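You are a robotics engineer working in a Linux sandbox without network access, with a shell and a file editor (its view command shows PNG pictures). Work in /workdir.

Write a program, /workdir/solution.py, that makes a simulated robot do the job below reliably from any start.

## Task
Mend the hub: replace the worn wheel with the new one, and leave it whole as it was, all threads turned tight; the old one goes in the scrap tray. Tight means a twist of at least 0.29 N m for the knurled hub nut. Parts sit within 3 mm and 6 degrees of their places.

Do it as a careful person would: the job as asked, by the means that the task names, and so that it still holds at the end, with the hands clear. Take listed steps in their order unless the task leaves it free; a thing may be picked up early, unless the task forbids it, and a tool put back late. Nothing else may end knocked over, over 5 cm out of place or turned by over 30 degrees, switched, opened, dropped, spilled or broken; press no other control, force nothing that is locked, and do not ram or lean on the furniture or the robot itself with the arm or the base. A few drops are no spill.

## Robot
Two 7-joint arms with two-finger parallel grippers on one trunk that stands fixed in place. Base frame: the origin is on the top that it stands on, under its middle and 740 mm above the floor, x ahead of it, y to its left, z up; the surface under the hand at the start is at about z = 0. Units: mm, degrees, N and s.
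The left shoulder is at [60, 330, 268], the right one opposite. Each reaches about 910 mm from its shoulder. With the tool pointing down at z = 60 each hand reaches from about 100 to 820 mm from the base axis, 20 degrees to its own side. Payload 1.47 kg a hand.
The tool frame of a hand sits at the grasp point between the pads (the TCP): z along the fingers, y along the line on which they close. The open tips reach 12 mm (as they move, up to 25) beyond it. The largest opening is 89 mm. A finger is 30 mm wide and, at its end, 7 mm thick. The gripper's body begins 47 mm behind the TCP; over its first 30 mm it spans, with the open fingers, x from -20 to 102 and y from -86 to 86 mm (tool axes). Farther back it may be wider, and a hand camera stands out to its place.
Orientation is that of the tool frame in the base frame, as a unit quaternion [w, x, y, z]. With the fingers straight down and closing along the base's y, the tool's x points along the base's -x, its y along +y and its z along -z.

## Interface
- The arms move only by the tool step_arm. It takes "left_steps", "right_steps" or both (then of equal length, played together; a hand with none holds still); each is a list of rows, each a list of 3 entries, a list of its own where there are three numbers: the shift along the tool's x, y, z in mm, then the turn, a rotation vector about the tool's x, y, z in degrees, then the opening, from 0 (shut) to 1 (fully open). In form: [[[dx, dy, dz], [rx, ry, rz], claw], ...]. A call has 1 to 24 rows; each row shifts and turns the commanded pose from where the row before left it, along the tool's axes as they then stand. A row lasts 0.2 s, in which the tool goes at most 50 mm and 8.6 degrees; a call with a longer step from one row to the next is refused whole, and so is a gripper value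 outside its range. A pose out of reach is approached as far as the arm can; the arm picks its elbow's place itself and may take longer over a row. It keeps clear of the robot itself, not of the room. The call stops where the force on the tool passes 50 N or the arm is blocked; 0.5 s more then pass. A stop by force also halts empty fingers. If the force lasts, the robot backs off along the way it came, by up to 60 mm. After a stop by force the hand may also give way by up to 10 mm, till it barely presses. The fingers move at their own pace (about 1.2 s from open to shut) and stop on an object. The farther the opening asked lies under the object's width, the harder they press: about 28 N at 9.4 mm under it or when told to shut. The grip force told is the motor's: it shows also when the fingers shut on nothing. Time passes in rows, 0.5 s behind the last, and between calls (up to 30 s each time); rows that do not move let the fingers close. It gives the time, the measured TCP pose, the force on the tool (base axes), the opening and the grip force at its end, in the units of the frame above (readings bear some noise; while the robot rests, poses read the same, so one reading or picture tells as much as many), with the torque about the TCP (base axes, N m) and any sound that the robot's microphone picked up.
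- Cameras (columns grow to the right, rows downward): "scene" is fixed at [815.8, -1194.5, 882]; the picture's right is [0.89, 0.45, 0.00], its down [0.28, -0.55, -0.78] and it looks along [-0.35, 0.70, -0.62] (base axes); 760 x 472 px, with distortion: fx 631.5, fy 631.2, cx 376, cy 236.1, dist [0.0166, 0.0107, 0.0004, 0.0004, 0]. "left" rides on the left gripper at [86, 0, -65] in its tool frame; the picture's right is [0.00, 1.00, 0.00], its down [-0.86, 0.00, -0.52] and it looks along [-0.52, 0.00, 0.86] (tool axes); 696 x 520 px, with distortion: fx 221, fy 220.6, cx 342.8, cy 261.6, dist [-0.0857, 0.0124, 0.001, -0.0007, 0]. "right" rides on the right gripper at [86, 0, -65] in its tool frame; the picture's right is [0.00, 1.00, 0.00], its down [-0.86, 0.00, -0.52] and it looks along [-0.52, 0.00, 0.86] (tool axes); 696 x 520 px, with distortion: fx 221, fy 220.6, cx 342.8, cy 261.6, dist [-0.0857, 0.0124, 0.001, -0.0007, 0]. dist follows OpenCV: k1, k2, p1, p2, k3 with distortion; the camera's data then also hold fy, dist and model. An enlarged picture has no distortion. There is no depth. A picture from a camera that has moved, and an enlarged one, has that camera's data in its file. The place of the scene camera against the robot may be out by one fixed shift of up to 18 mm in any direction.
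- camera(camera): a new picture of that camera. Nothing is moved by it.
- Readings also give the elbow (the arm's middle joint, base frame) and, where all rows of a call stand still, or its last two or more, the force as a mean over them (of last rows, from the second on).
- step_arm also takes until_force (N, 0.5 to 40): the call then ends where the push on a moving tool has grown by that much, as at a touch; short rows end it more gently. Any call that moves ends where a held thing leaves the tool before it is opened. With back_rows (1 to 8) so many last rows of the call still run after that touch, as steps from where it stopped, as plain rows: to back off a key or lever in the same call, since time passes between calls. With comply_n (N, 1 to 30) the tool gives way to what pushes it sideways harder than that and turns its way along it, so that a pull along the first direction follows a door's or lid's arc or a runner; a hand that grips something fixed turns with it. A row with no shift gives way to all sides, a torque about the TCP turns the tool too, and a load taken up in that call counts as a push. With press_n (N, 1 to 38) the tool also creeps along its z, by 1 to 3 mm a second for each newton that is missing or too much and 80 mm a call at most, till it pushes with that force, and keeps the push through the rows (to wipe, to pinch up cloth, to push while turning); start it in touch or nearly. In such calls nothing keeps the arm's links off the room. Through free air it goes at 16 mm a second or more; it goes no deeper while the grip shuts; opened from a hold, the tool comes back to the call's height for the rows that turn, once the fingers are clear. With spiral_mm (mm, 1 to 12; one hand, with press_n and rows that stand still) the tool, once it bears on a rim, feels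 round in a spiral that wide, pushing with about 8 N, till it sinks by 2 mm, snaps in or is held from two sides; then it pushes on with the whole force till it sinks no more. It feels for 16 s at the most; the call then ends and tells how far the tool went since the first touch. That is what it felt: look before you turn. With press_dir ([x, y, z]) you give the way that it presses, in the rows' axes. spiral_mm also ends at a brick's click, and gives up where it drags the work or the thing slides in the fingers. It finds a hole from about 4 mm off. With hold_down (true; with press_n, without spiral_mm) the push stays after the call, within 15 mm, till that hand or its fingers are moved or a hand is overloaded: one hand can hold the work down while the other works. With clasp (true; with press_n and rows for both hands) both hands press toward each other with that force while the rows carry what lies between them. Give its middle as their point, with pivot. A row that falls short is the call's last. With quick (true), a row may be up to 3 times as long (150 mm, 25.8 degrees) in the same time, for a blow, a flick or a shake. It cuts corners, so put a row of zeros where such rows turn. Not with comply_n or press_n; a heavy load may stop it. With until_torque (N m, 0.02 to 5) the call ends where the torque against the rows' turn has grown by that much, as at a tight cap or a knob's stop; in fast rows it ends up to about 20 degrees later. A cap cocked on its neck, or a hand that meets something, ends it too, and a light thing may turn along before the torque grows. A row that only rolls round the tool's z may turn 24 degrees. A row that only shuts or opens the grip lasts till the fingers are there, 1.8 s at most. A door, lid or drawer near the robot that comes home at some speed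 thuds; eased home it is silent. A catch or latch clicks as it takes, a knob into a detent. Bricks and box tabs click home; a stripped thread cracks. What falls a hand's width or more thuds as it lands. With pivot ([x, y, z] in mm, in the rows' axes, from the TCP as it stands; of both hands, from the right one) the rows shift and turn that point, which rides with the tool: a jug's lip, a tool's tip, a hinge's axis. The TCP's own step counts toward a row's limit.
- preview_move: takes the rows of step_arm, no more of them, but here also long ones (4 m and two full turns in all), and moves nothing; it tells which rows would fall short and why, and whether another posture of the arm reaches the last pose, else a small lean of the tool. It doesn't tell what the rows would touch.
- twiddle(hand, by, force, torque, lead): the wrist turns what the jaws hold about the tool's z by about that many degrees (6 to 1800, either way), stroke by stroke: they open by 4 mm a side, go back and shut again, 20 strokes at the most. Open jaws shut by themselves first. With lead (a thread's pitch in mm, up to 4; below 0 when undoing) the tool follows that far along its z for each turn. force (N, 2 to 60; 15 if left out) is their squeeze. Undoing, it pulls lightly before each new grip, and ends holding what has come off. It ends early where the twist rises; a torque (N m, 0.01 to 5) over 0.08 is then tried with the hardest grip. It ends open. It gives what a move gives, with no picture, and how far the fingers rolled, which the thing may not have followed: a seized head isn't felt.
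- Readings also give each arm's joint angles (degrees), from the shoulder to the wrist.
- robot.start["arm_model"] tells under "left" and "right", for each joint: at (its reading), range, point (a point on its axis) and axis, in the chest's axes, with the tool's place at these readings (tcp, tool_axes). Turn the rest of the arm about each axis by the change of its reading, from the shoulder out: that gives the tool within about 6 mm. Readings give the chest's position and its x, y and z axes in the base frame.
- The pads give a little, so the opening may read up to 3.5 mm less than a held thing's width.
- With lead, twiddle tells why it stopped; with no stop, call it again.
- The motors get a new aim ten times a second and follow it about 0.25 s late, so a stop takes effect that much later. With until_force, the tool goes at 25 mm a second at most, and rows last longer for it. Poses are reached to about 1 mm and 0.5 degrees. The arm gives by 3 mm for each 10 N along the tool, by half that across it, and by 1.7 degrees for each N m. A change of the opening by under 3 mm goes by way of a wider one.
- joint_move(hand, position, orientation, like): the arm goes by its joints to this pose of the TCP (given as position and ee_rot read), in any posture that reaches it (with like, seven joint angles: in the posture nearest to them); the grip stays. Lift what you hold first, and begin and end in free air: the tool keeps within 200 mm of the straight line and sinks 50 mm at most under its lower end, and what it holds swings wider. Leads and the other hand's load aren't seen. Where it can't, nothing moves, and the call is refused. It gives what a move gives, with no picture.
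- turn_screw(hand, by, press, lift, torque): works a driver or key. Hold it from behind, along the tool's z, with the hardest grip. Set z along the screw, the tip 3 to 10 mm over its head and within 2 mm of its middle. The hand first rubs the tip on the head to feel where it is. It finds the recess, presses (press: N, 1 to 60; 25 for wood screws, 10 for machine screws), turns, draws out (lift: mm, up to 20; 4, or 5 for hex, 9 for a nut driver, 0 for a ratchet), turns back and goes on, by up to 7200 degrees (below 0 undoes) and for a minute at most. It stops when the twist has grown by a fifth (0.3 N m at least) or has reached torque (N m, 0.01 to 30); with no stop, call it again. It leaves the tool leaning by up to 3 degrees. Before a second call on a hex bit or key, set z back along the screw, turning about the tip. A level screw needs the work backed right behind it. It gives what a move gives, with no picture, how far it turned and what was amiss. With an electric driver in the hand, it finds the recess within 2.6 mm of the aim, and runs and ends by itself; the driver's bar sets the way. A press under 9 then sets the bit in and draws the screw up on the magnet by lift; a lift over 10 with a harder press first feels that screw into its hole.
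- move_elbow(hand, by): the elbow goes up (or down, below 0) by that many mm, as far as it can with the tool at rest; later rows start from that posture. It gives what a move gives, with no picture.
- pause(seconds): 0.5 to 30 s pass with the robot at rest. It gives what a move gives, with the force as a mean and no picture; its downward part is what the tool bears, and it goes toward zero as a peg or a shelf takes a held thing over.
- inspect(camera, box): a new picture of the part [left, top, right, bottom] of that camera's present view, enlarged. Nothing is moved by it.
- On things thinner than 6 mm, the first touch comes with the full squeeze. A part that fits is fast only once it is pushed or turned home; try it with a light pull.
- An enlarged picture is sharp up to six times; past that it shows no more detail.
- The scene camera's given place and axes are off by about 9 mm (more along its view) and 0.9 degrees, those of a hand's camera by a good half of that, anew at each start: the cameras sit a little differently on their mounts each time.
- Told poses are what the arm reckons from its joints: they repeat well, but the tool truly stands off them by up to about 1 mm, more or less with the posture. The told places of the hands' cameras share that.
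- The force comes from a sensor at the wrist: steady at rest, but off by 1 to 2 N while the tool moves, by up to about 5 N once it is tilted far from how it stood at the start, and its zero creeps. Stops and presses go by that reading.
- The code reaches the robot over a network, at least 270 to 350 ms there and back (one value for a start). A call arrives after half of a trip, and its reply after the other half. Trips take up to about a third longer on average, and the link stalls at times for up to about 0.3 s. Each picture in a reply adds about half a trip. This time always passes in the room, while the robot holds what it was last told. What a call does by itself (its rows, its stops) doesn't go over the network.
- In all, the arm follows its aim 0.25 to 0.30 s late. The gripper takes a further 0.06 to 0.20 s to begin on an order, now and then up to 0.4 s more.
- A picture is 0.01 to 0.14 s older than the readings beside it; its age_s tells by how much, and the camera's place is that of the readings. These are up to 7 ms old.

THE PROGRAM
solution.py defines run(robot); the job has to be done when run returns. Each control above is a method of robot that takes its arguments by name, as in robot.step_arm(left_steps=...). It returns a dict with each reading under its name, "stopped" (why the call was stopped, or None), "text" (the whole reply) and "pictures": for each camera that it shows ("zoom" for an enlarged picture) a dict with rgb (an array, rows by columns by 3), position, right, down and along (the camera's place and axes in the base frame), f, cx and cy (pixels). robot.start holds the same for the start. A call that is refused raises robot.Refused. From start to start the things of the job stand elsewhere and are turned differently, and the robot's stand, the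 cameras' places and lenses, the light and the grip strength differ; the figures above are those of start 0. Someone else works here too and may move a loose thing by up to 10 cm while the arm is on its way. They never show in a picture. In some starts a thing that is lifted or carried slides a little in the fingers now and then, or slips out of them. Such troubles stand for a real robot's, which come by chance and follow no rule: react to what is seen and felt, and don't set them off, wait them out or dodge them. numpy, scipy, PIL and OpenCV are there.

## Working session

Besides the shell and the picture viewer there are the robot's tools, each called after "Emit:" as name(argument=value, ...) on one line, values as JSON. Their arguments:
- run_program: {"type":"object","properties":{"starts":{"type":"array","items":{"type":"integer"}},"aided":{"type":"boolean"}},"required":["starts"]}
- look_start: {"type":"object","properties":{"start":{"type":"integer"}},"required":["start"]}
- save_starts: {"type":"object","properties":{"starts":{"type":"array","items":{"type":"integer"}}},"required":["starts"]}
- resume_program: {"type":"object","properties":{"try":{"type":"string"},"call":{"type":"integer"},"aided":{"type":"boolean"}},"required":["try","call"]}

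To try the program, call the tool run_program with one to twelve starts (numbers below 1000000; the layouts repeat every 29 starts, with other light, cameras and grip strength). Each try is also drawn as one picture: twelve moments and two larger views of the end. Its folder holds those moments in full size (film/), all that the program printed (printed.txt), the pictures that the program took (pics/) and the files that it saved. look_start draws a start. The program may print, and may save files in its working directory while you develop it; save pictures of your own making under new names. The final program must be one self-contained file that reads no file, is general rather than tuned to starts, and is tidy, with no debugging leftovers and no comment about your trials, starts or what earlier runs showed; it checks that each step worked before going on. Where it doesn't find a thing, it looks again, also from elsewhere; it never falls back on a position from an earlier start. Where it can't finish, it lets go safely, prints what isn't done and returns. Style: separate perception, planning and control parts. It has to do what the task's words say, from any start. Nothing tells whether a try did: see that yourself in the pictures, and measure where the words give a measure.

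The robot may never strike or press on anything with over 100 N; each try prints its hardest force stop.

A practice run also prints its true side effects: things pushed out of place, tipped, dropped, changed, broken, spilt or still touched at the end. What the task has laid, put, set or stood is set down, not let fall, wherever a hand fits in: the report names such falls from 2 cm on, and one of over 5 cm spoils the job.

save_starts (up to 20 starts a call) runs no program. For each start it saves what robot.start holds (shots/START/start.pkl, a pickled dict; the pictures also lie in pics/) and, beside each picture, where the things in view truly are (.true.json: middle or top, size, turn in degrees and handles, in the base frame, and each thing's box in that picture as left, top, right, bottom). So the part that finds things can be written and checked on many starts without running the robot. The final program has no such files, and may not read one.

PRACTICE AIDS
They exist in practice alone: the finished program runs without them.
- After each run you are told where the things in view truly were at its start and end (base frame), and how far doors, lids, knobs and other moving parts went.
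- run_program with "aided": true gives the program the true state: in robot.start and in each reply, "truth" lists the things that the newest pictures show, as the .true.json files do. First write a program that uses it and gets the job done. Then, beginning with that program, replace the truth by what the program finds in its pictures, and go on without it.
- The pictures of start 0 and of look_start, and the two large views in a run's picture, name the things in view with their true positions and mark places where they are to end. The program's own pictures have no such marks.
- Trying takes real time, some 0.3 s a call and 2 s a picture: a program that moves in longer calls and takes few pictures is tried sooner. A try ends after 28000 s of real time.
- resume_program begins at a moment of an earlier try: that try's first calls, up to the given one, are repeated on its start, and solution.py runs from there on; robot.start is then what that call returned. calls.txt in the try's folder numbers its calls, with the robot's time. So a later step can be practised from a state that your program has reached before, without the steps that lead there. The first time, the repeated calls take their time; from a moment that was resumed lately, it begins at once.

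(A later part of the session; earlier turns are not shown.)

```bash
cd /workdir && cat src/h_job.py; cat xb.py; cat xr.py; cat t_pk.py; cat st.py
```

```text
# =============================================================================
# The job
# =============================================================================

class Job:
    """The steps of the wheel change. Each begins by looking, so each can be tried again."""

    LOOKOUTS = {"left": vec(270, -20, 430), "right": vec(330, -400, 430)}
    ATTEMPTS = 8
    TWIST_AIM, TWIST_ENOUGH = 0.47, 0.38    # both leave a margin over the 0.29 asked for

    def __init__(self, robot):
        self.hands, self.room = Hands(robot), Room()
        self.planner = Planner(self.room, self.hands)
        self.cameras = {side: Camera(robot, side, self.hands) for side in SIDES}
        self.hub_by = {}            # the hub's axis as each arm reckons it
        self.sighting_error = {}    # of each small part when it is seen in the fingers
        self.flat = None            # the bearing of the spindle's flat
        self.headings = {}          # of the hand as it parked each small part
        self.transfers = Counter()  # how often each wheel has been taken up
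        self.holder = WORKER        # the hand that last took hold of a small part
        self.span = None            # that part's width between the fingers
        self.carried = None         # that part, once it has been lifted
        self.nut_twist = 0.0        # what the nut withstood when it was last tightened
        self.failures = 0           # of the present step

    # ---- getting about ------------------------------------------------------

    def travel(self, side, target=None, joints=None):
        """Bring an empty hand to a pose or a posture: straight if near, else by the joints."""
        self.hands.start_afresh(side)
        if joints is None:
            gap = np.abs(self.hands.pose(side) - target)
            if gap[:3].max() < 60 and gap[3:].max() < 20:
                if gap.max() > 1:
                    self.hands.move(side, target, settle=1)
                return
            joints = self.hands.arms[side].upright(target[None])[0][0]
        for posture in self.planner.route(side, joints):
            self.hands.swing(side, posture)

    def stand_by(self, side, waiting=None):
        waiting = self.planner.WAITING[side] if waiting is None else waiting
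        if np.abs(self.hands.pose(side) - waiting).max() > 10:
            self.travel(side, waiting)

    def make_room_for(self, side, place):
        """Take the other arm out of the way of this hand's work at the place."""
        self.stand_by(OTHER[side], self.planner.waiting_pose(OTHER[side], place))

    def easy_heading(self, side, place):
        return bearing(place - self.hands.arms[side].shoulder)

    # ---- looking ------------------------------------------------------------

    def look_round(self):
        """See the bench from both hands, and bring the room up to date."""
        views = []
        for side in SIDES:
            for heading in (-170, -90, 0):
                self.travel(side, pose(self.LOOKOUTS[side], heading))
                views.append(self.cameras[side].whole())
        room = self.room
        room.bench = bare_bench(views)
        room.wall = find_wall(room.bench)
        room.leaflet = find_leaflet(room.bench, room.wall)
        room.tray = find_tray(views)
        if room.tray is None:
            raise Trouble("the scrap tray isn't to be seen")
        return views

    def survey(self):
        if self.room.bench is None:
            for side in SIDES:
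                self.hands.move(side, raised_to(self.hands.aims[side], self.LOOKOUTS[side][2]))
        views = self.look_round()
        self.room.forget_work()
        found, possible = {}, self.planner.both_reach(WORK_AREA.points(0.0))
        for wheel, z in ((WORN_WHEEL, WORN_WHEEL.seat), (NEW_WHEEL, REST_SEAT)):
            found[wheel] = likely_places(views, wheel, WORK_AREA, [(z, possible)], 3)
            if not found[wheel]:
                raise Trouble(f"the {wheel.name} isn't to be seen")
        self.room.rest = self.room.parts[NEW_WHEEL] = found[NEW_WHEEL][0]
        self.set_hub(found[WORN_WHEEL][self.failures // 2 % len(found[WORN_WHEEL])])
        for side in (HELPER, WORKER):
            self.calibrate(side)

    def set_hub(self, place):
        self.room.hub = at_height(place, 0.0)
        for part in (WORN_WHEEL, *SMALL_PARTS):
            self.room.parts[part] = self.room.seat_of(part)

    def calibrate(self, side):
        """Learn the camera's mount and the hub's place by seeing its wheel from four sides."""
        camera, seat = self.cameras[side], self.room.seat_of(WORN_WHEEL)
        camera.mount = np.zeros(6)
        views, sightings = [], []
        self.make_room_for(side, seat)
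        for angle, z, aside in ((135, 200, 30), (45, 310, 60), (-45, 200, 60), (-135, 310, 30)):
            self.travel(side, self.planner.best_pose(
                side, at_height(seat, z), self.easy_heading(side, seat) + angle, aside))
            views.append(camera.close_up(seat, WORN_WHEEL.radius + 22))
            sighting, share = fit_rings(views[-1], WHEEL_RINGS[:1], seat, 25)
            if share < 0.5:
                raise Trouble("the hub isn't where it seemed to be")
            sightings.append(sighting)
        mount, self.hub_by[side], misfit = fit_mount(views, sightings, WORN_WHEEL.seat)
        if misfit > 3:
            raise Trouble("the views of the hub don't agree")
        camera.mount = mount
        self.set_hub(self.hub_by[side])

    def sight(self, side, part, guess, reach=15):
        """Where the hand's camera now sees the part, near the guess; and the view."""
        view = self.cameras[side].close_up(guess + part.height * UP, part.radius + reach)
        place, self.room.facing[part] = find_part(view, part, guess, reach)
        return place, view

    def check_still_there(self, side, part):
        place, _ = self.sight(side, part, self.room.parts[part])
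        if level_distance(place, self.room.parts[part]) > 6:
            raise Trouble(f"the {part.name} has been moved")

    def look_at(self, part, guess):
        """Go over the guess and sight the part there. A camera tells distance
        least well, so the guess's height is kept if the part seems to lie at it."""
        side, wheel = self.planner.hand_for(part, guess), part in WHEELS
        above = at_height(guess, max(OVER_ALL, guess[2] + (140 if wheel else 70)))
        heading = self.headings.pop(part, self.easy_heading(side, guess) + 40 * self.failures)
        if (out := self.room.way_out(part, guess)).any():
            heading = bearing(out)
        self.make_room_for(side, guess)
        aside = 45 if wheel else -50 * self.planner.is_cramped(part, guess)
        self.travel(side, self.planner.best_pose(side, above, heading, aside))
        place, view = self.sight(side, part, guess)
        if -4.5 < place[2] - guess[2] < 2.5:
            ray = place + part.height * UP - view.position
            place = place + ray * (guess[2] - place[2]) / ray[2]
        return place

    def look_at_standing(self, part, guess):
        """Bring a camera straight over the guess, and see the part stand there on its rim."""
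        side = self.planner.hand_for(part, guess)
        self.make_room_for(side, guess)
        self.travel(side, self.planner.best_pose(
            side, at_height(guess, OVER_ALL), self.easy_heading(side, guess), CAMERA_ASIDE))
        view = self.cameras[side].close_up(guess + part.radius * UP, 60)
        place, facing = find_standing(view, part, guess)
        self.room.facing[part] = -facing if facing @ self.room.facing[part] < 0 else facing
        return place

    def wider_views(self, side, place):
        """Sets of views to search in: from well above the place, then of the whole bench."""
        views = []
        for angle in (-60, 60):
            with suppress(Trouble):
                self.travel(side, self.planner.best_pose(
                    side, at_height(place, 250), self.easy_heading(side, place) + angle, 70))
            views.append(self.cameras[side].whole())
        yield views
        yield self.look_round()

    def search(self, part):
        """How and where to look for the part: where it was last, then wherever it seems to be."""
        room, last = self.room, self.room.parts[part]
        yield self.look_at if room.facing[part][2] else self.look_at_standing, last
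        grid = Grid.around(last, 450, 2)
        for views in self.wider_views(self.planner.hand_for(part, last), last):
            for guess in likely_places(views, part, grid, room.floors(part, grid), 4):
                yield self.look_at, guess
            for cells in lone_things(views, grid, part.radius) if part in SMALL_PARTS else ():
                guess = at_height(cells.mean(0), 0.0)
                if guess[0] > 0 and room.gaps(guess, (part,)) > 5:
                    yield self.look_at_standing, guess

    def locate(self, part):
        """Find the part, and leave a hand above it."""
        for look, guess in self.search(part):
            with suppress(Trouble):
                self.room.parts[part] = look(part, guess)
                return self.room.parts[part]
        raise Trouble(f"the {part.name} isn't to be found")

    def locate_tray(self):
        """Go over the tray, following it if it has been moved, and see exactly how it stands."""
        side = HELPER
        self.stand_by(WORKER)
        for _ in range(3):
            last = self.room.tray.place
            self.travel(side, self.planner.best_pose(
                side, at_height(last, 290), self.easy_heading(side, last), 40))
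            view = self.cameras[side].whole()
            tray = find_tray([view])
            if tray is None:
                self.look_round()
                continue
            self.room.tray = fit_tray(view, tray)
            if level_distance(tray.place, last) < 25:
                return
        raise Trouble("the scrap tray isn't to be found")

    # ---- the small parts ----------------------------------------------------

    def grip(self, part, squeeze=20.0):
        """Shut the fingers to this much under the part's span, and make sure of it."""
        self.hands.open_to(self.holder, self.span - squeeze)
        self.check_grip(part)

    def check_grip(self, part):
        if not -4.5 < self.hands.width(self.holder) - self.span < 2.5:
            self.carried = None
            raise Trouble(f"the {part.name} isn't in the fingers")

    def release(self):
        self.hands.open_to(self.holder, self.span + 14)
        self.carried = None

    def rise(self, side):
        """Lift an empty hand straight up, clear of everything, and open it."""
        self.hands.start_afresh(side)
        here = self.hands.aims[side]
        if here[2] < OVER_ALL - 2:
            self.hands.move(side, raised_to(here, OVER_ALL))
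        if self.hands.claws[side] < 1:
            self.hands.open_to(side, FULL_OPENING)

    def lower(self, side, target, force=4.0):
        """Go down to the pose, slowly at the last; how far above it a touch ended that."""
        near = shifted(target, 8 * UP)
        touched = self.hands.aims[side][2] > near[2] + 3 and self.hands.move(
            side, near, stride=5, until_force=10)
        if not touched:
            self.hands.move(side, target, stride=1.5, until_force=force)
        return self.hands.position(side)[2] - target[2]

    def hover(self, side, part, height, heading=None, **options):
        """Bring the hand just over the part; its pose for a grip at this height over the bench
        or whatever else the part lies on."""
        room, self.holder = self.room, side
        place = room.seat_of(part) if room.is_seated(part) else room.parts[part]
        out = room.way_out(part, place)
        self.make_room_for(side, place)
        target = self.planner.best_pose(
            side, place + height * UP, self.hands.pose(side)[3] if heading is None else heading,
            out=out, without=room.stack_at(place), **options)
        near = shifted(target, out if out.any() else (part.height + 8) * UP)
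        self.travel(side, raised_to(near, OVER_ALL))
        self.hands.claws[side] = (2 * part.radius + 18) / FULL_OPENING
        self.hands.move(side, near, stride=25, settle=1)
        return target

    def close_on(self, part, target, by_faces=False):
        if self.hands.move(self.holder, target, stride=4, until_force=8):
            raise Trouble(f"the fingers met something at the {part.name}")
        self.span = part.height if by_faces else 2 * part.radius
        self.grip(part)

    def rearrange(self, part):
        """With a tilted hand, take up a part that has tumbled or is hard to get at, and leave
        it in the open. Where the grip allows, a nod gives a tumbled part a quarter turn on
        the way: from its face on to its rim, or from its rim on to its underside."""
        facing = self.room.facing[part]
        side, nod, aside = self.planner.tilted_grip(part, self.room.parts[part])
        height = grip_height(part, nod) if facing[2] else part.radius + 13
        target = self.hover(side, part, height, bearing(facing) if facing[:2].any() else None,
                            nod=nod, aside=aside, step=5 if facing[2] else 90)
        in_hand, may_turn = facing @ tool_axes(target), nod == FULL_NOD and not aside
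        self.close_on(part, target, by_faces=not facing[2] and abs(in_hand[1]) > 0.5)
        self.lift(part)
        if facing[2] > 0:
            down = self.park(part, height, nod=min(-np.degrees(np.arcsin(in_hand[0])), nod))
        elif may_turn and facing[2] < 0:
            down = self.park(part, part.radius + 2, nod=nod - 86, regrip=(0, FULL_NOD))
        elif may_turn and in_hand[0] > 0.5:
            down = self.park(part, 30, nod=-35)
        else:
            down = self.park(part, height, nod=nod, regrip=(bearing(facing) - target[3], FULL_NOD))
        facing = tool_axes(down) @ in_hand
        upward = round(facing[2])
        self.room.facing[part] = upward * UP if upward else direction(bearing(facing))

    def take_hold(self, part):
        """Find a small part, lay it right if need be, and grip it round its rim."""
        for _ in range(5):
            place = self.locate(part)
            if self.room.lies_right(part) and not self.planner.is_cramped(part, place):
                target = self.hover(self.planner.hand_for(part, place), part, grip_height(part))
                self.check_still_there(self.holder, part)
                self.close_on(part, target)
                return
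            self.rearrange(part)
        raise Trouble(f"the {part.name} won't lie right")

    def offset_in_hand(self, part):
        """Where the held part's underside is seen to be in the tool frame, and the view."""
        side = self.holder
        place, view = self.sight(side, part, self.hands.position(side) - grip_height(part) * UP, 10)
        return (place - self.hands.position(side)) @ self.hands.axes(side), place, view
< truncated lines 301-351 >
...hub, hands.aims[side][2]),
                                      self.easy_heading(side, self.room.hub))
        clear, way = self.planner.carrying_way(side, part, over)
        if clear < 0:
            raise Trouble(f"no clear way for the {part.name}")
        for _ in range(3):
            hands.move(side, *way, stride=25, settle=1)
            self.check_grip(part)
            offset, place, view = self.offset_in_hand(part)
            offset -= np.median(list(self.sighting_error.values()), axis=0)
            tilt, _ = fit_tilt(view, part.rings, place, hands.axes(side)[:, 1])
            if abs(tilt) > 5 or abs(offset[0]) > 8:
                raise Trouble(f"the {part.name} has slid askew in the fingers")
            hands.start_afresh(side)
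            heading = hands.aims[side][3]
            if part is COLLAR:
                heading += wrapped(self.flat - find_mark(view, place))
            seated = hands.arms[side].unwound(pose(self.room.seat_of(part), heading))
            seated = shifted(seated, -tool_axes(seated) @ offset)
            way = [raised_to(seated, over[2])]
            if np.abs(way[0] - hands.aims[side]).max() < 3:
                return seated
        raise Trouble(f"the {part.name} won't stay still in the fingers")

    def slide_on(self, part, seated):
        """Take the held part down the spindle, giving way to it sideways, as far as
        its seat or its thread. Where it catches on the top, try beside that."""
        side, hands = self.holder, self.hands
        above = shifted(seated, (SPINDLE_TOP + 3 - part.seat) * UP)
        resting = shifted(seated, THREAD_LENGTH * UP * (part is NUT))
        for aside in tries_round(1.7, rings=1):
            hands.move(side, shifted(above, aside), stride=4, settle=2)
            hands.start_afresh(side)
            hands.move(side, shifted(above, aside), settle=1)
            hands.move(side, shifted(resting, aside - 1.5 * UP), stride=1.5,
                       comply_n=1, until_force=12)
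            self.check_grip(part)
            if hands.position(side)[2] - resting[2] < 2:
                return
            hands.move(side, raised_to(hands.aims[side], above[2]), stride=3, comply_n=1)
        raise Trouble(f"the {part.name} doesn't go on to the spindle")

    def put_on(self, part):
        self.pick_up(part)
        if self.holder != WORKER:
            self.park(part)
            self.pick_up(part)
        seated = self.aim_at_spindle(part)
        self.room.parts[part] = self.room.seat_of(part)
        self.slide_on(part, seated)
        self.release()
        if part is NUT:
            self.screw_on()
        self.rise(self.holder)
        if part is COLLAR:
            self.square_collar()
        else:
            self.check_seated(part)

    def check_seated(self, part):
        self.locate(part)
        if not self.room.is_seated(part):
            raise Trouble(f"the {part.name} isn't on its seat")

    def seated_collar_mark(self):
        self.check_seated(COLLAR)
        seat = self.room.seat_of(COLLAR)
        place, view = self.sight(self.planner.hand_for(COLLAR, seat), COLLAR, seat)
        return find_mark(view, place)

    def note_flat(self):
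        self.flat = self.seated_collar_mark()

    def square_collar(self):
        """The collar has some play on the spindle's flat: turn it till it sits as it did."""
        for tolerance in (2.0, 3.0, 4.0):
            off = wrapped(self.flat - self.seated_collar_mark())
            if abs(off) < tolerance:
                return
            self.take_hold(COLLAR)
            self.roll_to(self.hands.aims[self.holder][3] + off, settle=2)
            self.release()
            self.rise(self.holder)
        raise Trouble("the collar doesn't sit square")

    # ---- the thread ---------------------------------------------------------

    def roll_to(self, heading, on_thread=False, turning=23.5, **options):
        """Roll the working hand over the hub, rising and sinking with the thread if asked."""
        here = self.hands.aims[self.holder]
        lead = on_thread * PITCH * (heading - here[3]) / 360
        return self.hands.move(self.holder, pose(at_height(self.room.hub, here[2] + lead), heading),
                               turning=turning, **options)

    def regrip_nut(self, heading, squeeze=20.0):
        self.release()
        self.roll_to(heading, settle=1)
        self.grip(NUT, squeeze)

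    def nut_is_caught(self):
        """Whether the thread keeps the hand from rising at a light pull."""
        side, hands = self.holder, self.hands
        here, before = hands.aims[side], hands.position(side)[2]
        hands.move(side, shifted(here, 5 * UP), stride=2, settle=2)
        caught = hands.position(side)[2] - before < 2.2
        if caught:
            hands.move(side, here)
        return caught

    def unscrew(self):
        low, high = self.planner.stroke(self.holder)
        for _ in range(int(8 * 360 / max(high - low, 90))):
            self.regrip_nut(low)
            self.roll_to(high, on_thread=True)
            if not self.nut_is_caught():
                return
        raise Trouble("the nut doesn't come off")

    def screw_on(self):
        """Run the nut down with an easy grip till it is snug, then tighten it."""
        low, high = self.planner.stroke(self.holder)
        for _ in range(3 + int(6 * 360 / max(high - low, 90))):
            self.regrip_nut(high, squeeze=6.0)
            snug = self.roll_to(low, on_thread=True, until_torque=0.2)
            if snug and self.tighten(min((low + high) / 2 + 30, high)):
                return
        raise Trouble("the nut doesn't come tight")

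    def tighten(self, heading):
        """Turn the nut on in short steps; whether it is tight. The fingers bear unevenly on
        the knurl, but never with more twist than the nut withstands: the highest reading counts."""
        self.regrip_nut(heading)
        self.nut_twist = 0.0
        for step in range(1, 26):
            self.roll_to(heading - 2.0 * step, on_thread=True, settle=2)
            self.nut_twist = max(self.nut_twist, self.hands.twist(self.holder))
            if self.nut_twist > self.TWIST_AIM:
                break
        self.release()
        return self.nut_twist > self.TWIST_ENOUGH

    # ---- the wheels ---------------------------------------------------------

    def join_hands(self, clasp, end):
        """Bring both hands to one end of the way; whether the robot agrees to all of it."""
        try:
            self.part_hands()
            for side in SIDES:
                self.travel(side, joints=clasp.joints[side][end])
        except Trouble:
            return False
        pairs = [clasp_poses(station, -Hold.GIVE * Hold.PUSH) for station in clasp.stations]
        return self.hands.both_can_reach(pairs[end:]) and self.hands.both_can_reach(pairs[end::-1])

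    def part_hands(self):
        with suppress(Trouble):
            self.stand_by(HELPER)
        for side in SIDES:
            self.stand_by(side)
            self.rise(side)

    def carry_wheel(self, wheel, play):
        """Take the wheel between both hands to where it belongs, which has this much play.
        The hands meet and part at the hub's end of the way, where there is most room."""
        end = 1 if wheel is WORN_WHEEL else -2
        clasps, tried = self.planner.clasps(wheel)[:6], self.transfers[wheel]
        for clasp in clasps[tried:] + clasps[:tried]:
            if self.join_hands(clasp, end):
                break
        else:
            raise Trouble(f"the hands find no way with the {wheel.name}")
        start, *way, goal = clasp.stations
        if start[4]:
            self.hands.open_to("left", 0)
        hold = Hold(self.hands, way, clasp.stations[end])
        try:
            hold.go(*hold.way_to(start), stride=20)
            self.check_still_there(HELPER, wheel)
            self.transfers[wheel] += 1
            hold.transfer(start, goal, play)
        finally:
            ends = [at[:3] for at in (goal, start) if level_distance(at, hold.station) < 25]
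            self.room.parts[wheel] = ends[0] if ends else at_height(hold.station, 0.0)
            hold.release()
            hold.go(*hold.way_to(clasp.stations[end]), stride=20)
            self.part_hands()

    def wheel_is_scrapped(self):
        along, across, z = self.room.tray.local(self.locate(WORN_WHEEL))
        return max(abs(along), abs(across)) < 40 and z < TRAY_FLOOR + 5

    def scrap_wheel(self):
        self.locate_tray()
        if self.failures and self.wheel_is_scrapped():
            return
        self.carry_wheel(WORN_WHEEL, play=5.0)
        if not self.wheel_is_scrapped():
            raise Trouble("the worn wheel doesn't lie in the tray")

    def fit_wheel(self):
        self.locate(NEW_WHEEL)
        self.carry_wheel(NEW_WHEEL, play=1.5)
        self.check_seated(NEW_WHEEL)

    # ---- the whole ----------------------------------------------------------

    def let_go(self):
        """After trouble: set down what is carried, and get both hands open and clear."""
        for side in SIDES:
            self.hands.start_afresh(side)
        if self.carried is not None:
            with suppress(Trouble):
                self.check_grip(self.carried)
                self.lift(self.carried)
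                self.park(self.carried)
        if self.carried is not None:
            with suppress(Trouble):
                self.lower(self.holder, raised_to(self.hands.aims[self.holder], 20))
        self.carried = None
        for side in SIDES:
            with suppress(Trouble):
                if 20 < self.hands.width(side) < 80:
                    self.hands.open_to(side, self.hands.width(side) + 12)
                self.rise(side)

    def attempt(self, step):
        """Try a step till it works; whether it did."""
        for self.failures in range(self.ATTEMPTS):
            try:
                step()
                return True
            except Trouble as trouble:
                print(f"Trouble: {trouble}.")
                self.let_go()
        return False

    def steps(self):
        return [("look over the bench", self.survey),
                ("take off the hub nut", partial(self.take_off, NUT)),
                ("see how the keyed collar sits", self.note_flat),
                ("take off the keyed collar", partial(self.take_off, COLLAR)),
                ("take off the outer flange", partial(self.take_off, FLANGE)),
                ("put the worn wheel in the scrap tray", self.scrap_wheel),
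                ("fit the new wheel", self.fit_wheel),
                ("refit the outer flange", partial(self.put_on, FLANGE)),
                ("refit the keyed collar", partial(self.put_on, COLLAR)),
                ("refit and tighten the hub nut", partial(self.put_on, NUT)),
                ("take the hands away", self.part_hands)]


def run(robot):
    job = Job(robot)
    steps = job.steps()
    while steps and job.attempt(steps[0][1]):
        del steps[0]
    if steps:
        print("Not done:", "; ".join(name for name, _ in steps))
    else:
        print(f"The wheel is changed, and the nut is tight at {job.nut_twist:.2f} N m.")
from xr import *
import sys
xr(sys.argv[1],'''
h=job.hands; room=job.room
def flip():
    job.locate(NUT); room.facing[NUT]=-UP; job.rearrange(NUT); job.locate(NUT); job.rearrange(NUT)
print(job.attempt(flip))
print(job.attempt(partial(job.take_off,NUT)))
def stand():
    job.locate(FLANGE); room.facing[FLANGE]=-UP; job.rearrange(FLANGE); room.facing[FLANGE]=UP
print(job.attempt(stand))
print(job.attempt(partial(job.put_on,FLANGE)))
''')
import base64,zlib,textwrap
def xr(state,body):
    b=base64.b64encode(zlib.compress(open(state,'rb').read())).decode()
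    s=open('sol_dev.py').read()+open('src/z_log.py').read()+f'''
def run(robot):
    import base64, zlib
    d = _pickle.loads(zlib.decompress(base64.b64decode("{b}")))
    robot = _Proxy(robot)
    robot.start = dict(robot.start); robot.start["pictures"] = {{s: robot.camera(camera=s)["pictures"][s] for s in SIDES}}
    job = Job(robot); P = {{p.name: p for p in (*WHEELS, *SMALL_PARTS)}}
    for k, v in d["room"].items(): setattr(job.room, k, Placed(*v) if k in ("tray", "leaflet") else v)
    job.room.parts = {{P[k]: v for k, v in d["parts"].items()}}; job.flat = d["flat"]; job.hub_by = d["hub_by"]
    job.sighting_error = {{P[k]: v for k, v in d["err"].items()}}
    for s in SIDES: job.cameras[s].mount = d["mount"][s]; job.cameras[s].balance = d["bal"][s]
'''+textwrap.indent(textwrap.dedent(body),'    ')
    open('solution.py','w').write(s)
from st import *
import time
d,hands,room,pl=load('runs/056_start78/state4.pkl',20)
put(hands,pl,'right',pl.WAITING['right'])
for p,h in (((437,-157),3),((510,-197),30),((462,-226),40),((437,-157),120),((462,-226),-140),((300,0),-40),((300,0),60)):
  put(hands,pl,'left',hands.arms['left'].unwound(pose(vec(*p,172),h,nod=23)))
  cw=Planner.carrying_way; seen=[]
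  def g(s,side,part,t):
    r=cw(s,side,part,t); seen.append((t,r[0])); return r
  Planner.carrying_way=g; t=time.time()
  try: print(pl.parking_way('left',NUT,26,nod=-63,regrip=(0,23))[-1],len(seen),time.time()-t)
  except Trouble as e:
    print(e,time.time()-t, pl.clearance('left',hands.joints('left')[None],0,(NUT,)))
    for t,c in seen[::4]: print('  ',t,round(c,1))
  Planner.carrying_way=cw
from sol_dev import *
from lay import *
import pickle,types
np.set_printoptions(precision=1,suppress=True,linewidth=200)
PARTS={p.name:p for p in (*WHEELS,*SMALL_PARTS)}
def load(f,s):
    d=pickle.load(open(f,'rb')); hands=Hands(types.SimpleNamespace(start=start(s))); room=Room()
    for k,v in d['room'].items(): setattr(room,k,Placed(*v) if k in('tray','leaflet') and v is not None else v)
    room.parts={PARTS[k]:v for k,v in d['parts'].items()}
    return d,hands,room,Planner(room,hands)
def put(hands,pl,side,p):
    j=hands.arms[side].upright(p[None])[0][0]
    hands.readings.update({f'{side}_joint angles':j,f'{side}_position':p[:3],f'{side}_ee_rot':Rotation.from_matrix(tool_axes(p)).as_quat(scalar_first=True)}); hands.start_afresh(side)
def true_room(s):
    st=start(s);th=layout(s);hands=Hands(types.SimpleNamespace(start=st));room=Room();pl=Planner(room,hands)
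    hub=room.hub=at_height(th['worn wheel']['centre'],0); n=direction(th['worn wheel']['yaw']+90.); room.wall=(n,n@hub+455)
    lf=th['leaflet']; room.leaflet=Placed(at_height(lf['centre'],0)-96.5*direction(lf['yaw']+90.),lf['yaw']+90.)
    room.tray=Placed(at_height(th['scrap']['top'],0),th['scrap']['yaw'])
    room.rest=at_height(th['new wheel']['centre'],0)
    room.parts={p:room.seat_of(p) for p in (WORN_WHEEL,*SMALL_PARTS)}; room.parts[NEW_WHEEL]=at_height(room.rest,56)
    P=WORK_AREA.points(0.); a,b,_=room.tray.local(P)
    room.bench=1.*((room.gaps(P)>3)&((abs(a)>110)|(abs(b)>105))&(level_distance(P,vec(60,330))>65)&(level_distance(P,vec(60,-330))>65)&(P@n>n@hub-330))
    return hands,room,pl
```

```bash
cd /workdir && sed -n 296,356p src/h_job.py; cat src/c_arm.py src/d_room.py; cat src/z_log.py
```

```text
    def offset_in_hand(self, part):
        """Where the held part's underside is seen to be in the tool frame, and the view."""
        side = self.holder
        place, view = self.sight(side, part, self.hands.position(side) - grip_height(part) * UP, 10)
        return (place - self.hands.position(side)) @ self.hands.axes(side), place, view

    def learn_seat(self, part):
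        """With the part gripped on the spindle, note how it looks from the hand."""
        side = self.holder
        true_offset = (self.room.seat_of(part) - self.hands.position(side)) @ self.hands.axes(side)
        self.sighting_error[part] = self.offset_in_hand(part)[0] - true_offset

    def lift(self, part):
        side, self.carried = self.holder, part
        if (out := self.room.way_out(part, self.room.parts[part])).any():
            self.room.parts[part] = self.room.parts[part] + at_height(out, 0.0)
            self.hands.move(side, shifted(self.hands.aims[side], out), stride=5)
        here = self.hands.aims[side]
        z = SPINDLE_TOP + grip_height(part) + 14 if self.room.lies_right(part) else OVER_ALL
        clear = raised_to(here, z)
        self.hands.move(side, clear, stride=5 if level_distance(here, self.room.hub) < 15 else 15)
        self.check_grip(part)

    def pick_up(self, part):
        self.take_hold(part)
        if part not in self.sighting_error:
            self.learn_seat(part)
        heading = self.hands.aims[self.holder][3]
        on_thread = part is NUT and level_distance(self.room.parts[NUT], self.room.hub) < 5
        if on_thread:
            self.unscrew()
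        self.lift(part)
        if on_thread:
            self.roll_to(heading)

    def park(self, part, z=None, **options):
        """Set the held part down on a free piece of the bench; the hand's pose as it did."""
        side = self.holder
        *way, down = self.planner.parking_way(side, part, z or grip_height(part), **options)
        self.hands.move(side, *way, shifted(down, 18 * UP), stride=25)
        self.room.parts[part], self.headings[part] = at_height(down, 0.0), down[3]
        self.check_grip(part)
        if self.lower(side, shifted(down, -2 * UP)) > 15:
            raise Trouble(f"something lies where the {part.name} was to go")
        self.release()
        self.rise(side)
        return down

    def take_off(self, part):
        self.pick_up(part)
        self.park(part)

    def aim_at_spindle(self, part):
        """Bring the held part over the spindle; the hand's pose for it on its seat."""
        side, hands = self.holder, self.hands
        over = self.planner.best_pose(side, at_height(self.room.hub, hands.aims[side][2]),
                                      self.easy_heading(side, self.room.hub))
        clear, way = self.planner.carrying_way(side, part, over)
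        if clear < 0:
            raise Trouble(f"no clear way for the {part.name}")
        for _ in range(3):

# =============================================================================
# Planning
# =============================================================================

class Arm:
    """Kinematics and bulk of one arm, for many postures at once."""

    STRETCH = 642.0     # from the shoulder to the wrist, at most
    PADDING = 3.0       # by which the spheres stand off the arm, at least
    # Spheres round the hand: centre in the tool frame, and radius.
    PALM = [[0, 0, -200, 44], [0, 0, -155, 44], [0, 0, -118, 48], [-36, 0, -110, 26],
            [0, 28, -78, 31], [0, -28, -78, 31], [92, 0, -72, 24], [60, 0, -100, 14]]
    OPEN_FINGER = [[0, 65, -60, 22], [0, 56, -28, 18], [0, 48, -2, 15]]
    SHUT_FINGER = [[0, 30, -48, 22], [0, 12, -16, 18], [0, 0, 10, 15]]

    def __init__(self, side, start):
        model = start["arm_model"][side]
        chest, axes = np.array(start["chest position"]), np.array(start["chest axes"])
        self.mirror = 1.0 if side == "right" else -1.0
        self.zero = np.array(model["at"], float)
        self.limits = np.array(model["range"], float)
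        self.points = chest + np.array(model["point"]) @ axes
        self.axes = np.array(model["axis"]) @ axes
        self.axes /= np.linalg.norm(self.axes, axis=1, keepdims=True)
        self.tcp = chest + np.array(model["tcp"]) @ axes
        self.tool = (np.array(model["tool_axes"]) @ axes).T
        self.shoulder = self.points[1]

    def frames(self, joints):
        """TCP, tool axes, and each joint's point and axis."""
        rotation = np.tile(np.eye(3), (len(joints), 1, 1))
        offset = np.zeros((len(joints), 3))
        points, axes = [], []
        for point, axis, angle in zip(self.points, self.axes, (joints - self.zero).T):
            points.append(rotation @ point + offset)
            axes.append(rotation @ axis)
            rotation = rotation @ turn(angle[:, None] * axis)
            offset = points[-1] - rotation @ point
        return (rotation @ self.tcp + offset, rotation @ self.tool,
                np.stack(points, 1), np.stack(axes, 1))

    def unwound(self, poses):
        """The poses with their headings counted within the wrist's one turn."""
        poses = np.array(poses, float)
        out = poses[..., :2] - self.shoulder[:2]
        middle = np.degrees(np.arctan2(out[..., 1], out[..., 0]))
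        poses[..., 3] = middle + wrapped(poses[..., 3] - middle)
        return poses

    def step_toward(self, joints, poses):
        """The least change of the joints that goes to the poses, and the gap before it."""
        tcp, tool, points, axes = self.frames(joints)
        twist = Rotation.from_matrix(tool_axes(poses) @ tool.swapaxes(1, 2)).as_rotvec()
        error = np.hstack([(poses[:, :3] - tcp) / 1000, twist])
        rates = np.concatenate([np.cross(axes, tcp[:, None] - points) / 1000, axes], 2)
        normal = rates.swapaxes(1, 2) @ rates + 1e-4 * np.eye(6)
        change = (rates @ np.linalg.solve(normal, error[..., None]))[..., 0]
        return joints + np.degrees(change), 1000 * np.linalg.norm(error[:, :3], axis=1)

    def postures(self, joints, start, poses, steps=12):
        """The joints at each of the poses, come to straight from start, and their misses."""
        joints = np.broadcast_to(joints, (len(poses), 7))
        for share in np.minimum(np.arange(1, steps + 3) / steps, 1):
            joints, miss = self.step_toward(joints, start + (poses - start) * share)
        return joints, miss

    def upright(self, poses, swivel=0.0):
        """The joints at poses near one another, and their misses, with the elbow
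        up: the upper arm is rolled out of the upright plane by swivel alone."""
        middle = poses[:, :3].mean(0)
        out = bearing(middle - self.shoulder)
        joints = vec(self.mirror * out, 0, 0, 120, 0, 60, 0)
        start = pose(self.frames(joints[None])[0][0], out)
        joints, miss = self.postures(joints, start, self.unwound(poses))
        for settling in np.arange(10) < 8:
            joints[:, 2] += settling * np.clip(swivel - joints[:, 2], -15, 15)
            joints, miss = self.step_toward(joints, poses)
        return joints, miss

    def follow(self, joints, path):
        """The joints along one finely divided path, and their misses."""
        joints, passed, misses = joints[None], [], []
        for target in path:
            for _ in range(3):
                joints, miss = self.step_toward(joints, target[None])
            passed.append(joints[0])
            misses.append(miss[0])
        return np.array(passed), np.array(misses)

    def spheres(self, joints, shut=False):
        """Centres and radii of spheres that cover the moving links; the hand's come last."""
        tcp, tool, points, axes = self.frames(joints)
        shoulder, elbow, wrist = points[:, 1], points[:, 3], points[:, 4]
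        upper, fore = self.mirror * axes[:, 2], self.mirror * axes[:, 4]
        crook = wrist - fore * np.sum((wrist - elbow) * fore, 1, keepdims=True)
        by_shoulder, by_elbow = self.mirror * axes[:, 1], -self.mirror * axes[:, 3]
        by_wrist = -self.mirror * axes[:, 5]
        links = [
            (shoulder + 90 * by_shoulder, 52), (shoulder + 90 * by_shoulder + 60 * upper, 50),
            (shoulder + 85 * by_shoulder + 120 * upper, 52), (shoulder + 130 * upper, 52),
            (shoulder + 200 * upper, 46), (shoulder + 260 * upper, 48),
            (elbow, 48), (elbow + 85 * by_elbow, 48),
            ((elbow + crook) / 2 + 40 * fore + 100 * by_elbow, 42),
            (crook + 90 * fore + 85 * by_elbow, 45), (crook + 100 * fore, 48),
            (crook + 165 * fore, 43), (crook + 230 * fore, 43),
            (crook + 245 * fore + 65 * by_wrist, 42), (wrist - 50 * fore + 75 * by_wrist, 38),
            (wrist + 65 * by_wrist, 42), (wrist, 42), (points[:, 6] - 90 * tool[..., 2], 45)]
        finger = np.array(self.SHUT_FINGER if shut else self.OPEN_FINGER)
        hand = np.vstack([self.PALM, finger, finger * [1, -1, 1, 1]])
        centres = np.concatenate([np.stack([centre for centre, _ in links], 1),
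                                  tcp[:, None] + hand[:, :3] @ tool.swapaxes(1, 2)], 1)
        return centres, np.r_[[radius for _, radius in links], hand[:, 3]]

    def play(self, joints):
        """How far each posture is, as a length, from the joints' ends,
        from full stretch and from a straight wrist."""
        ends = np.minimum(joints - self.limits[:, 0], self.limits[:, 1] - joints)
        ends[:, 5] = np.minimum(ends[:, 5], joints[:, 5] - 8)
        stretch = np.linalg.norm(self.frames(joints)[2][:, 4] - self.shoulder, axis=1)
        return np.minimum((ends * [2, 2, 2, 20, 2, 2, 1]).min(1), self.STRETCH - stretch)


def gap_to_post(points, centre, radius, top):
    aside = np.hypot(points[..., 0] - centre[0], points[..., 1] - centre[1]) - radius
    return np.hypot(np.maximum(aside, 0), np.maximum(points[..., 2] - top, 0))


def gap_to_mast(points):
    """The robot's own mast: a round foot, and a pole that leans back from it."""
    pole = np.hypot(0.97 * (points[..., 0] - 18 + 0.257 * points[..., 2]), points[..., 1]) - 24
    return np.minimum(pole, gap_to_post(points, (0, 0), 48, 48))


class Room:
    """What stands round the robot, as it was last seen."""

    def __init__(self):
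        self.bench = self.wall = self.leaflet = self.tray = self.hub = self.rest = None
        self.parts = {}     # the point on which each part stands, under its middle
        self.facing = dict.fromkeys(WHEELS + SMALL_PARTS, UP)   # the way that each one's top faces

    def forget_work(self):
        self.hub = self.rest = None
        self.parts.clear()

    def gaps(self, points, without=()):
        """The distance from each point to the nearest thing, some parts or "tray" left out."""
        gaps = [gap_to_mast(points)]
        gaps += [gap_to_post(points, place, part.radius, place[2] + part.height)
                 for part, place in self.parts.items() if part not in without]
        if self.hub is not None:
            gaps += [gap_to_post(points, self.hub, *size) for size in HUB_SHAPE]
        if self.rest is not None:
            gaps += [gap_to_post(points, self.rest, *size) for size in REST_SHAPE]
        if self.wall is not None:
            gaps.append(self.wall[1] - 15 - points @ self.wall[0])
        if self.leaflet is not None:
            width, depth, height = LEAFLET_SIZE
            back, side, z = self.leaflet.local(points)
            face = (z * LEAFLET_LEAN - back * height) / np.hypot(LEAFLET_LEAN, height)
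            off = np.maximum.reduce([face, back - depth, z - height, 0 * z])
            gaps.append(np.hypot(np.maximum(abs(side) - width / 2 - 8, 0), off) - 5)
        if self.tray is not None and "tray" not in without:
            along, across, z = self.tray.local(points)
            rim = np.maximum(abs(along) - TRAY_SIZE[0] / 2, abs(across) - TRAY_SIZE[1] / 2)
            gaps.append(np.hypot(rim + 2, np.maximum(z - TRAY_RIM, 0)) - 2)
        return np.minimum.reduce(gaps)

    def gap_round(self, part, places, without):
        """The least gap between the things and the part's underside at these places."""
        radii = part.radius * np.array([0.3, 0.65, 1.0])[:, None, None, None]
        return self.gaps(places[:, None] + radii * direction(np.arange(0, 360, 20)), without).min()

    def seat_of(self, part):
        return at_height(self.hub, part.seat)

    def is_seated(self, part):
        return (np.linalg.norm(self.parts[part] - self.seat_of(part)) < 3
                and self.lies_right(part))

    def lies_right(self, part):
        return self.facing[part][2] > 0.99

    def stack_at(self, place):
        """The parts that lie over or under the place."""
        return [part for part, at in self.parts.items() if level_distance(at, place) < part.radius]

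    def way_out(self, part, place):
        """The shift, aside and up, that brings a part out from under a wheel; else none."""
        for wheel in WHEELS:
            above = self.parts[wheel]
            overlap = wheel.radius + part.radius + 4 - level_distance(place, above)
            if overlap > 1 and above[2] > place[2] + 50:
                return overlap * direction(bearing(place - above)) + 30 * UP
        return np.zeros(3)

    def floors(self, part, grid):
        """The heights at which the part may have come to lie, each with its places on the grid:
        the bench and the tray, the tops of the wheels and of loose parts, and the spindle."""
        tops = [(place + other.height * UP, other.radius + 5) for other, place in self.parts.items()
                if other is not part and (other in WHEELS or not self.is_seated(other))]
        tops += [(self.seat_of(part), 12), (at_height(self.hub, SPINDLE_TOP - 3), 12)]
        if part is NEW_WHEEL:
            tops.append((self.rest, 150))
        return [(0.0, self.gaps(grid.points(0.0), (*self.parts, "tray")) > 5),
                *((middle[2], level_distance(grid.xy, middle) < radius) for middle, radius in tops)]

    def free_places(self, radius, spacing):
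        """Places on the bench with bare top for this far round them."""
        bare = ndimage.distance_transform_edt(self.bench > 0) * WORK_AREA.step
        skip = round(spacing / WORK_AREA.step)
        places = WORK_AREA.points(0.0)[::skip, ::skip][bare[::skip, ::skip] > radius]
        return places[self.gaps(places) > radius]



# ---- development only: logging wrapper ----
import pickle as _pickle, re as _re
_log = open("log.txt", "w", buffering=1)
_jl = open("joints.txt", "w", buffering=1)
np.set_printoptions(precision=1, suppress=True, linewidth=220)
def LOG(*a): print(*a, file=_log)
class _Proxy:
    def __init__(s, robot): s.r = robot; s.start = robot.start; s.Refused = robot.Refused; s.n = 0; s.seen = {}
    def __getattr__(s, name):
        def call(**kw):
            s.n += 1
            r = getattr(s.r, name)(**kw)
            for x in r.get("truth") or []:
                v = [int(c) for c in (*x.get("centre", (0, 0, 0)), x.get("yaw", 0), x.get("tilt", 0))]
                if x["name"] in s.seen and np.abs(np.subtract(s.seen[x["name"]], v)).max() > 1: LOG("     truth", x["name"], v); s.seen[x["name"]] = v
                s.seen.setdefault(x["name"], v)
            if name in ("camera", "inspect"): return r
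            if "left_joint angles" in r and "right_joint angles" in r: print(s.n, *r["left_joint angles"], *r["right_joint angles"], file=_jl)
            sides = [h for h in SIDES if h + "_steps" in kw or kw.get("hand") == h]
            opt = {k: v for k, v in kw.items() if k.startswith(("until", "press", "spiral", "comply"))}
            extra = [l[:150] for l in r["text"].split("\n") if l and not l.startswith(("left_", "right_", "chest", "time", "stopped", "head pan", "hardest press", "stops so far")) and "joints allow" not in l]
            line = f"{s.n} {r.get('time','')} {name[:4]}"
            for h in sides:
                if h + "_position" not in r: continue
                x = Rotation.from_quat(r[h + "_ee_rot"], scalar_first=True).as_matrix()[:, 0]
                line += f" {h[0]}{np.array(r[h+'_position'])} h{bearing(x):.1f} F{np.array(r.get(h+'_mean force', r[h+'_ft_force']))} T{r[h+'_wrist_torque'][2]} w{r[h+'_gripper_width']}"
            LOG(_re.sub(r" +", " ", line).replace("[ ", "["), *([opt] if opt else []), (r["stopped"] or "")[:90], *extra)
            return r
        return call
def _trace(owner, name, show=lambda r: ""):
    f = getattr(owner, name) if not isinstance(owner, dict) else owner[name]
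    def g(*a, **k):
        tag = " ".join(x.name if isinstance(x, Part) else x for x in a if isinstance(x, (Part, str)))
        if show is None:
            LOG("==", name, tag); j = a[0]
            _pickle.dump({k: v for k, v in j.__dict__.items() if k in ("hub_by", "flat")} | {"err": {p.name: v for p, v in j.sighting_error.items()}, "parts": {p.name: v for p, v in j.room.parts.items()},
              "room": {k: ((v.place, v.angle) if isinstance(v, Placed) else v) for k, v in j.room.__dict__.items() if k not in ("parts", "facing")}, "mount": {h: c.mount for h, c in j.cameras.items()}, "bal": {h: c.balance for h, c in j.cameras.items()}}, open(f"state{j.hands.robot.n}.pkl", "wb"))
        try: r = f(*a, **k)
        except Trouble as e: LOG("  !!", name, tag, e); raise
        if show is not None: LOG("  ->", name, tag, show(r))
        return r
    if isinstance(owner, dict): owner[name] = g
    else: setattr(owner, name, g)
for _n in ("take_off", "put_on", "tighten", "scrap_wheel", "fit_wheel", "screw_on", "let_go", "rearrange"):
    if hasattr(Job, _n): _trace(Job, _n, None)
_trace(globals(), "fit_rings", lambda r: f"{r[0]} {r[1]:.2f}")
for _n in ("find_mark", "fit_mount", "find_tray", "fit_tray", "find_leaflet", "find_wall", "likely_places", "find_standing"): _trace(globals(), _n, str)
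_trace(Job, "locate", str)
_trace(Planner, "clasps", lambda r: r and f"{r[0].merit:.1f} {r[0].stations[0]} {r[0].stations[-1]}")
_trace(Planner, "stroke", lambda r: np.array(r))
_run = run
def run(robot): _run(_Proxy(robot))
```

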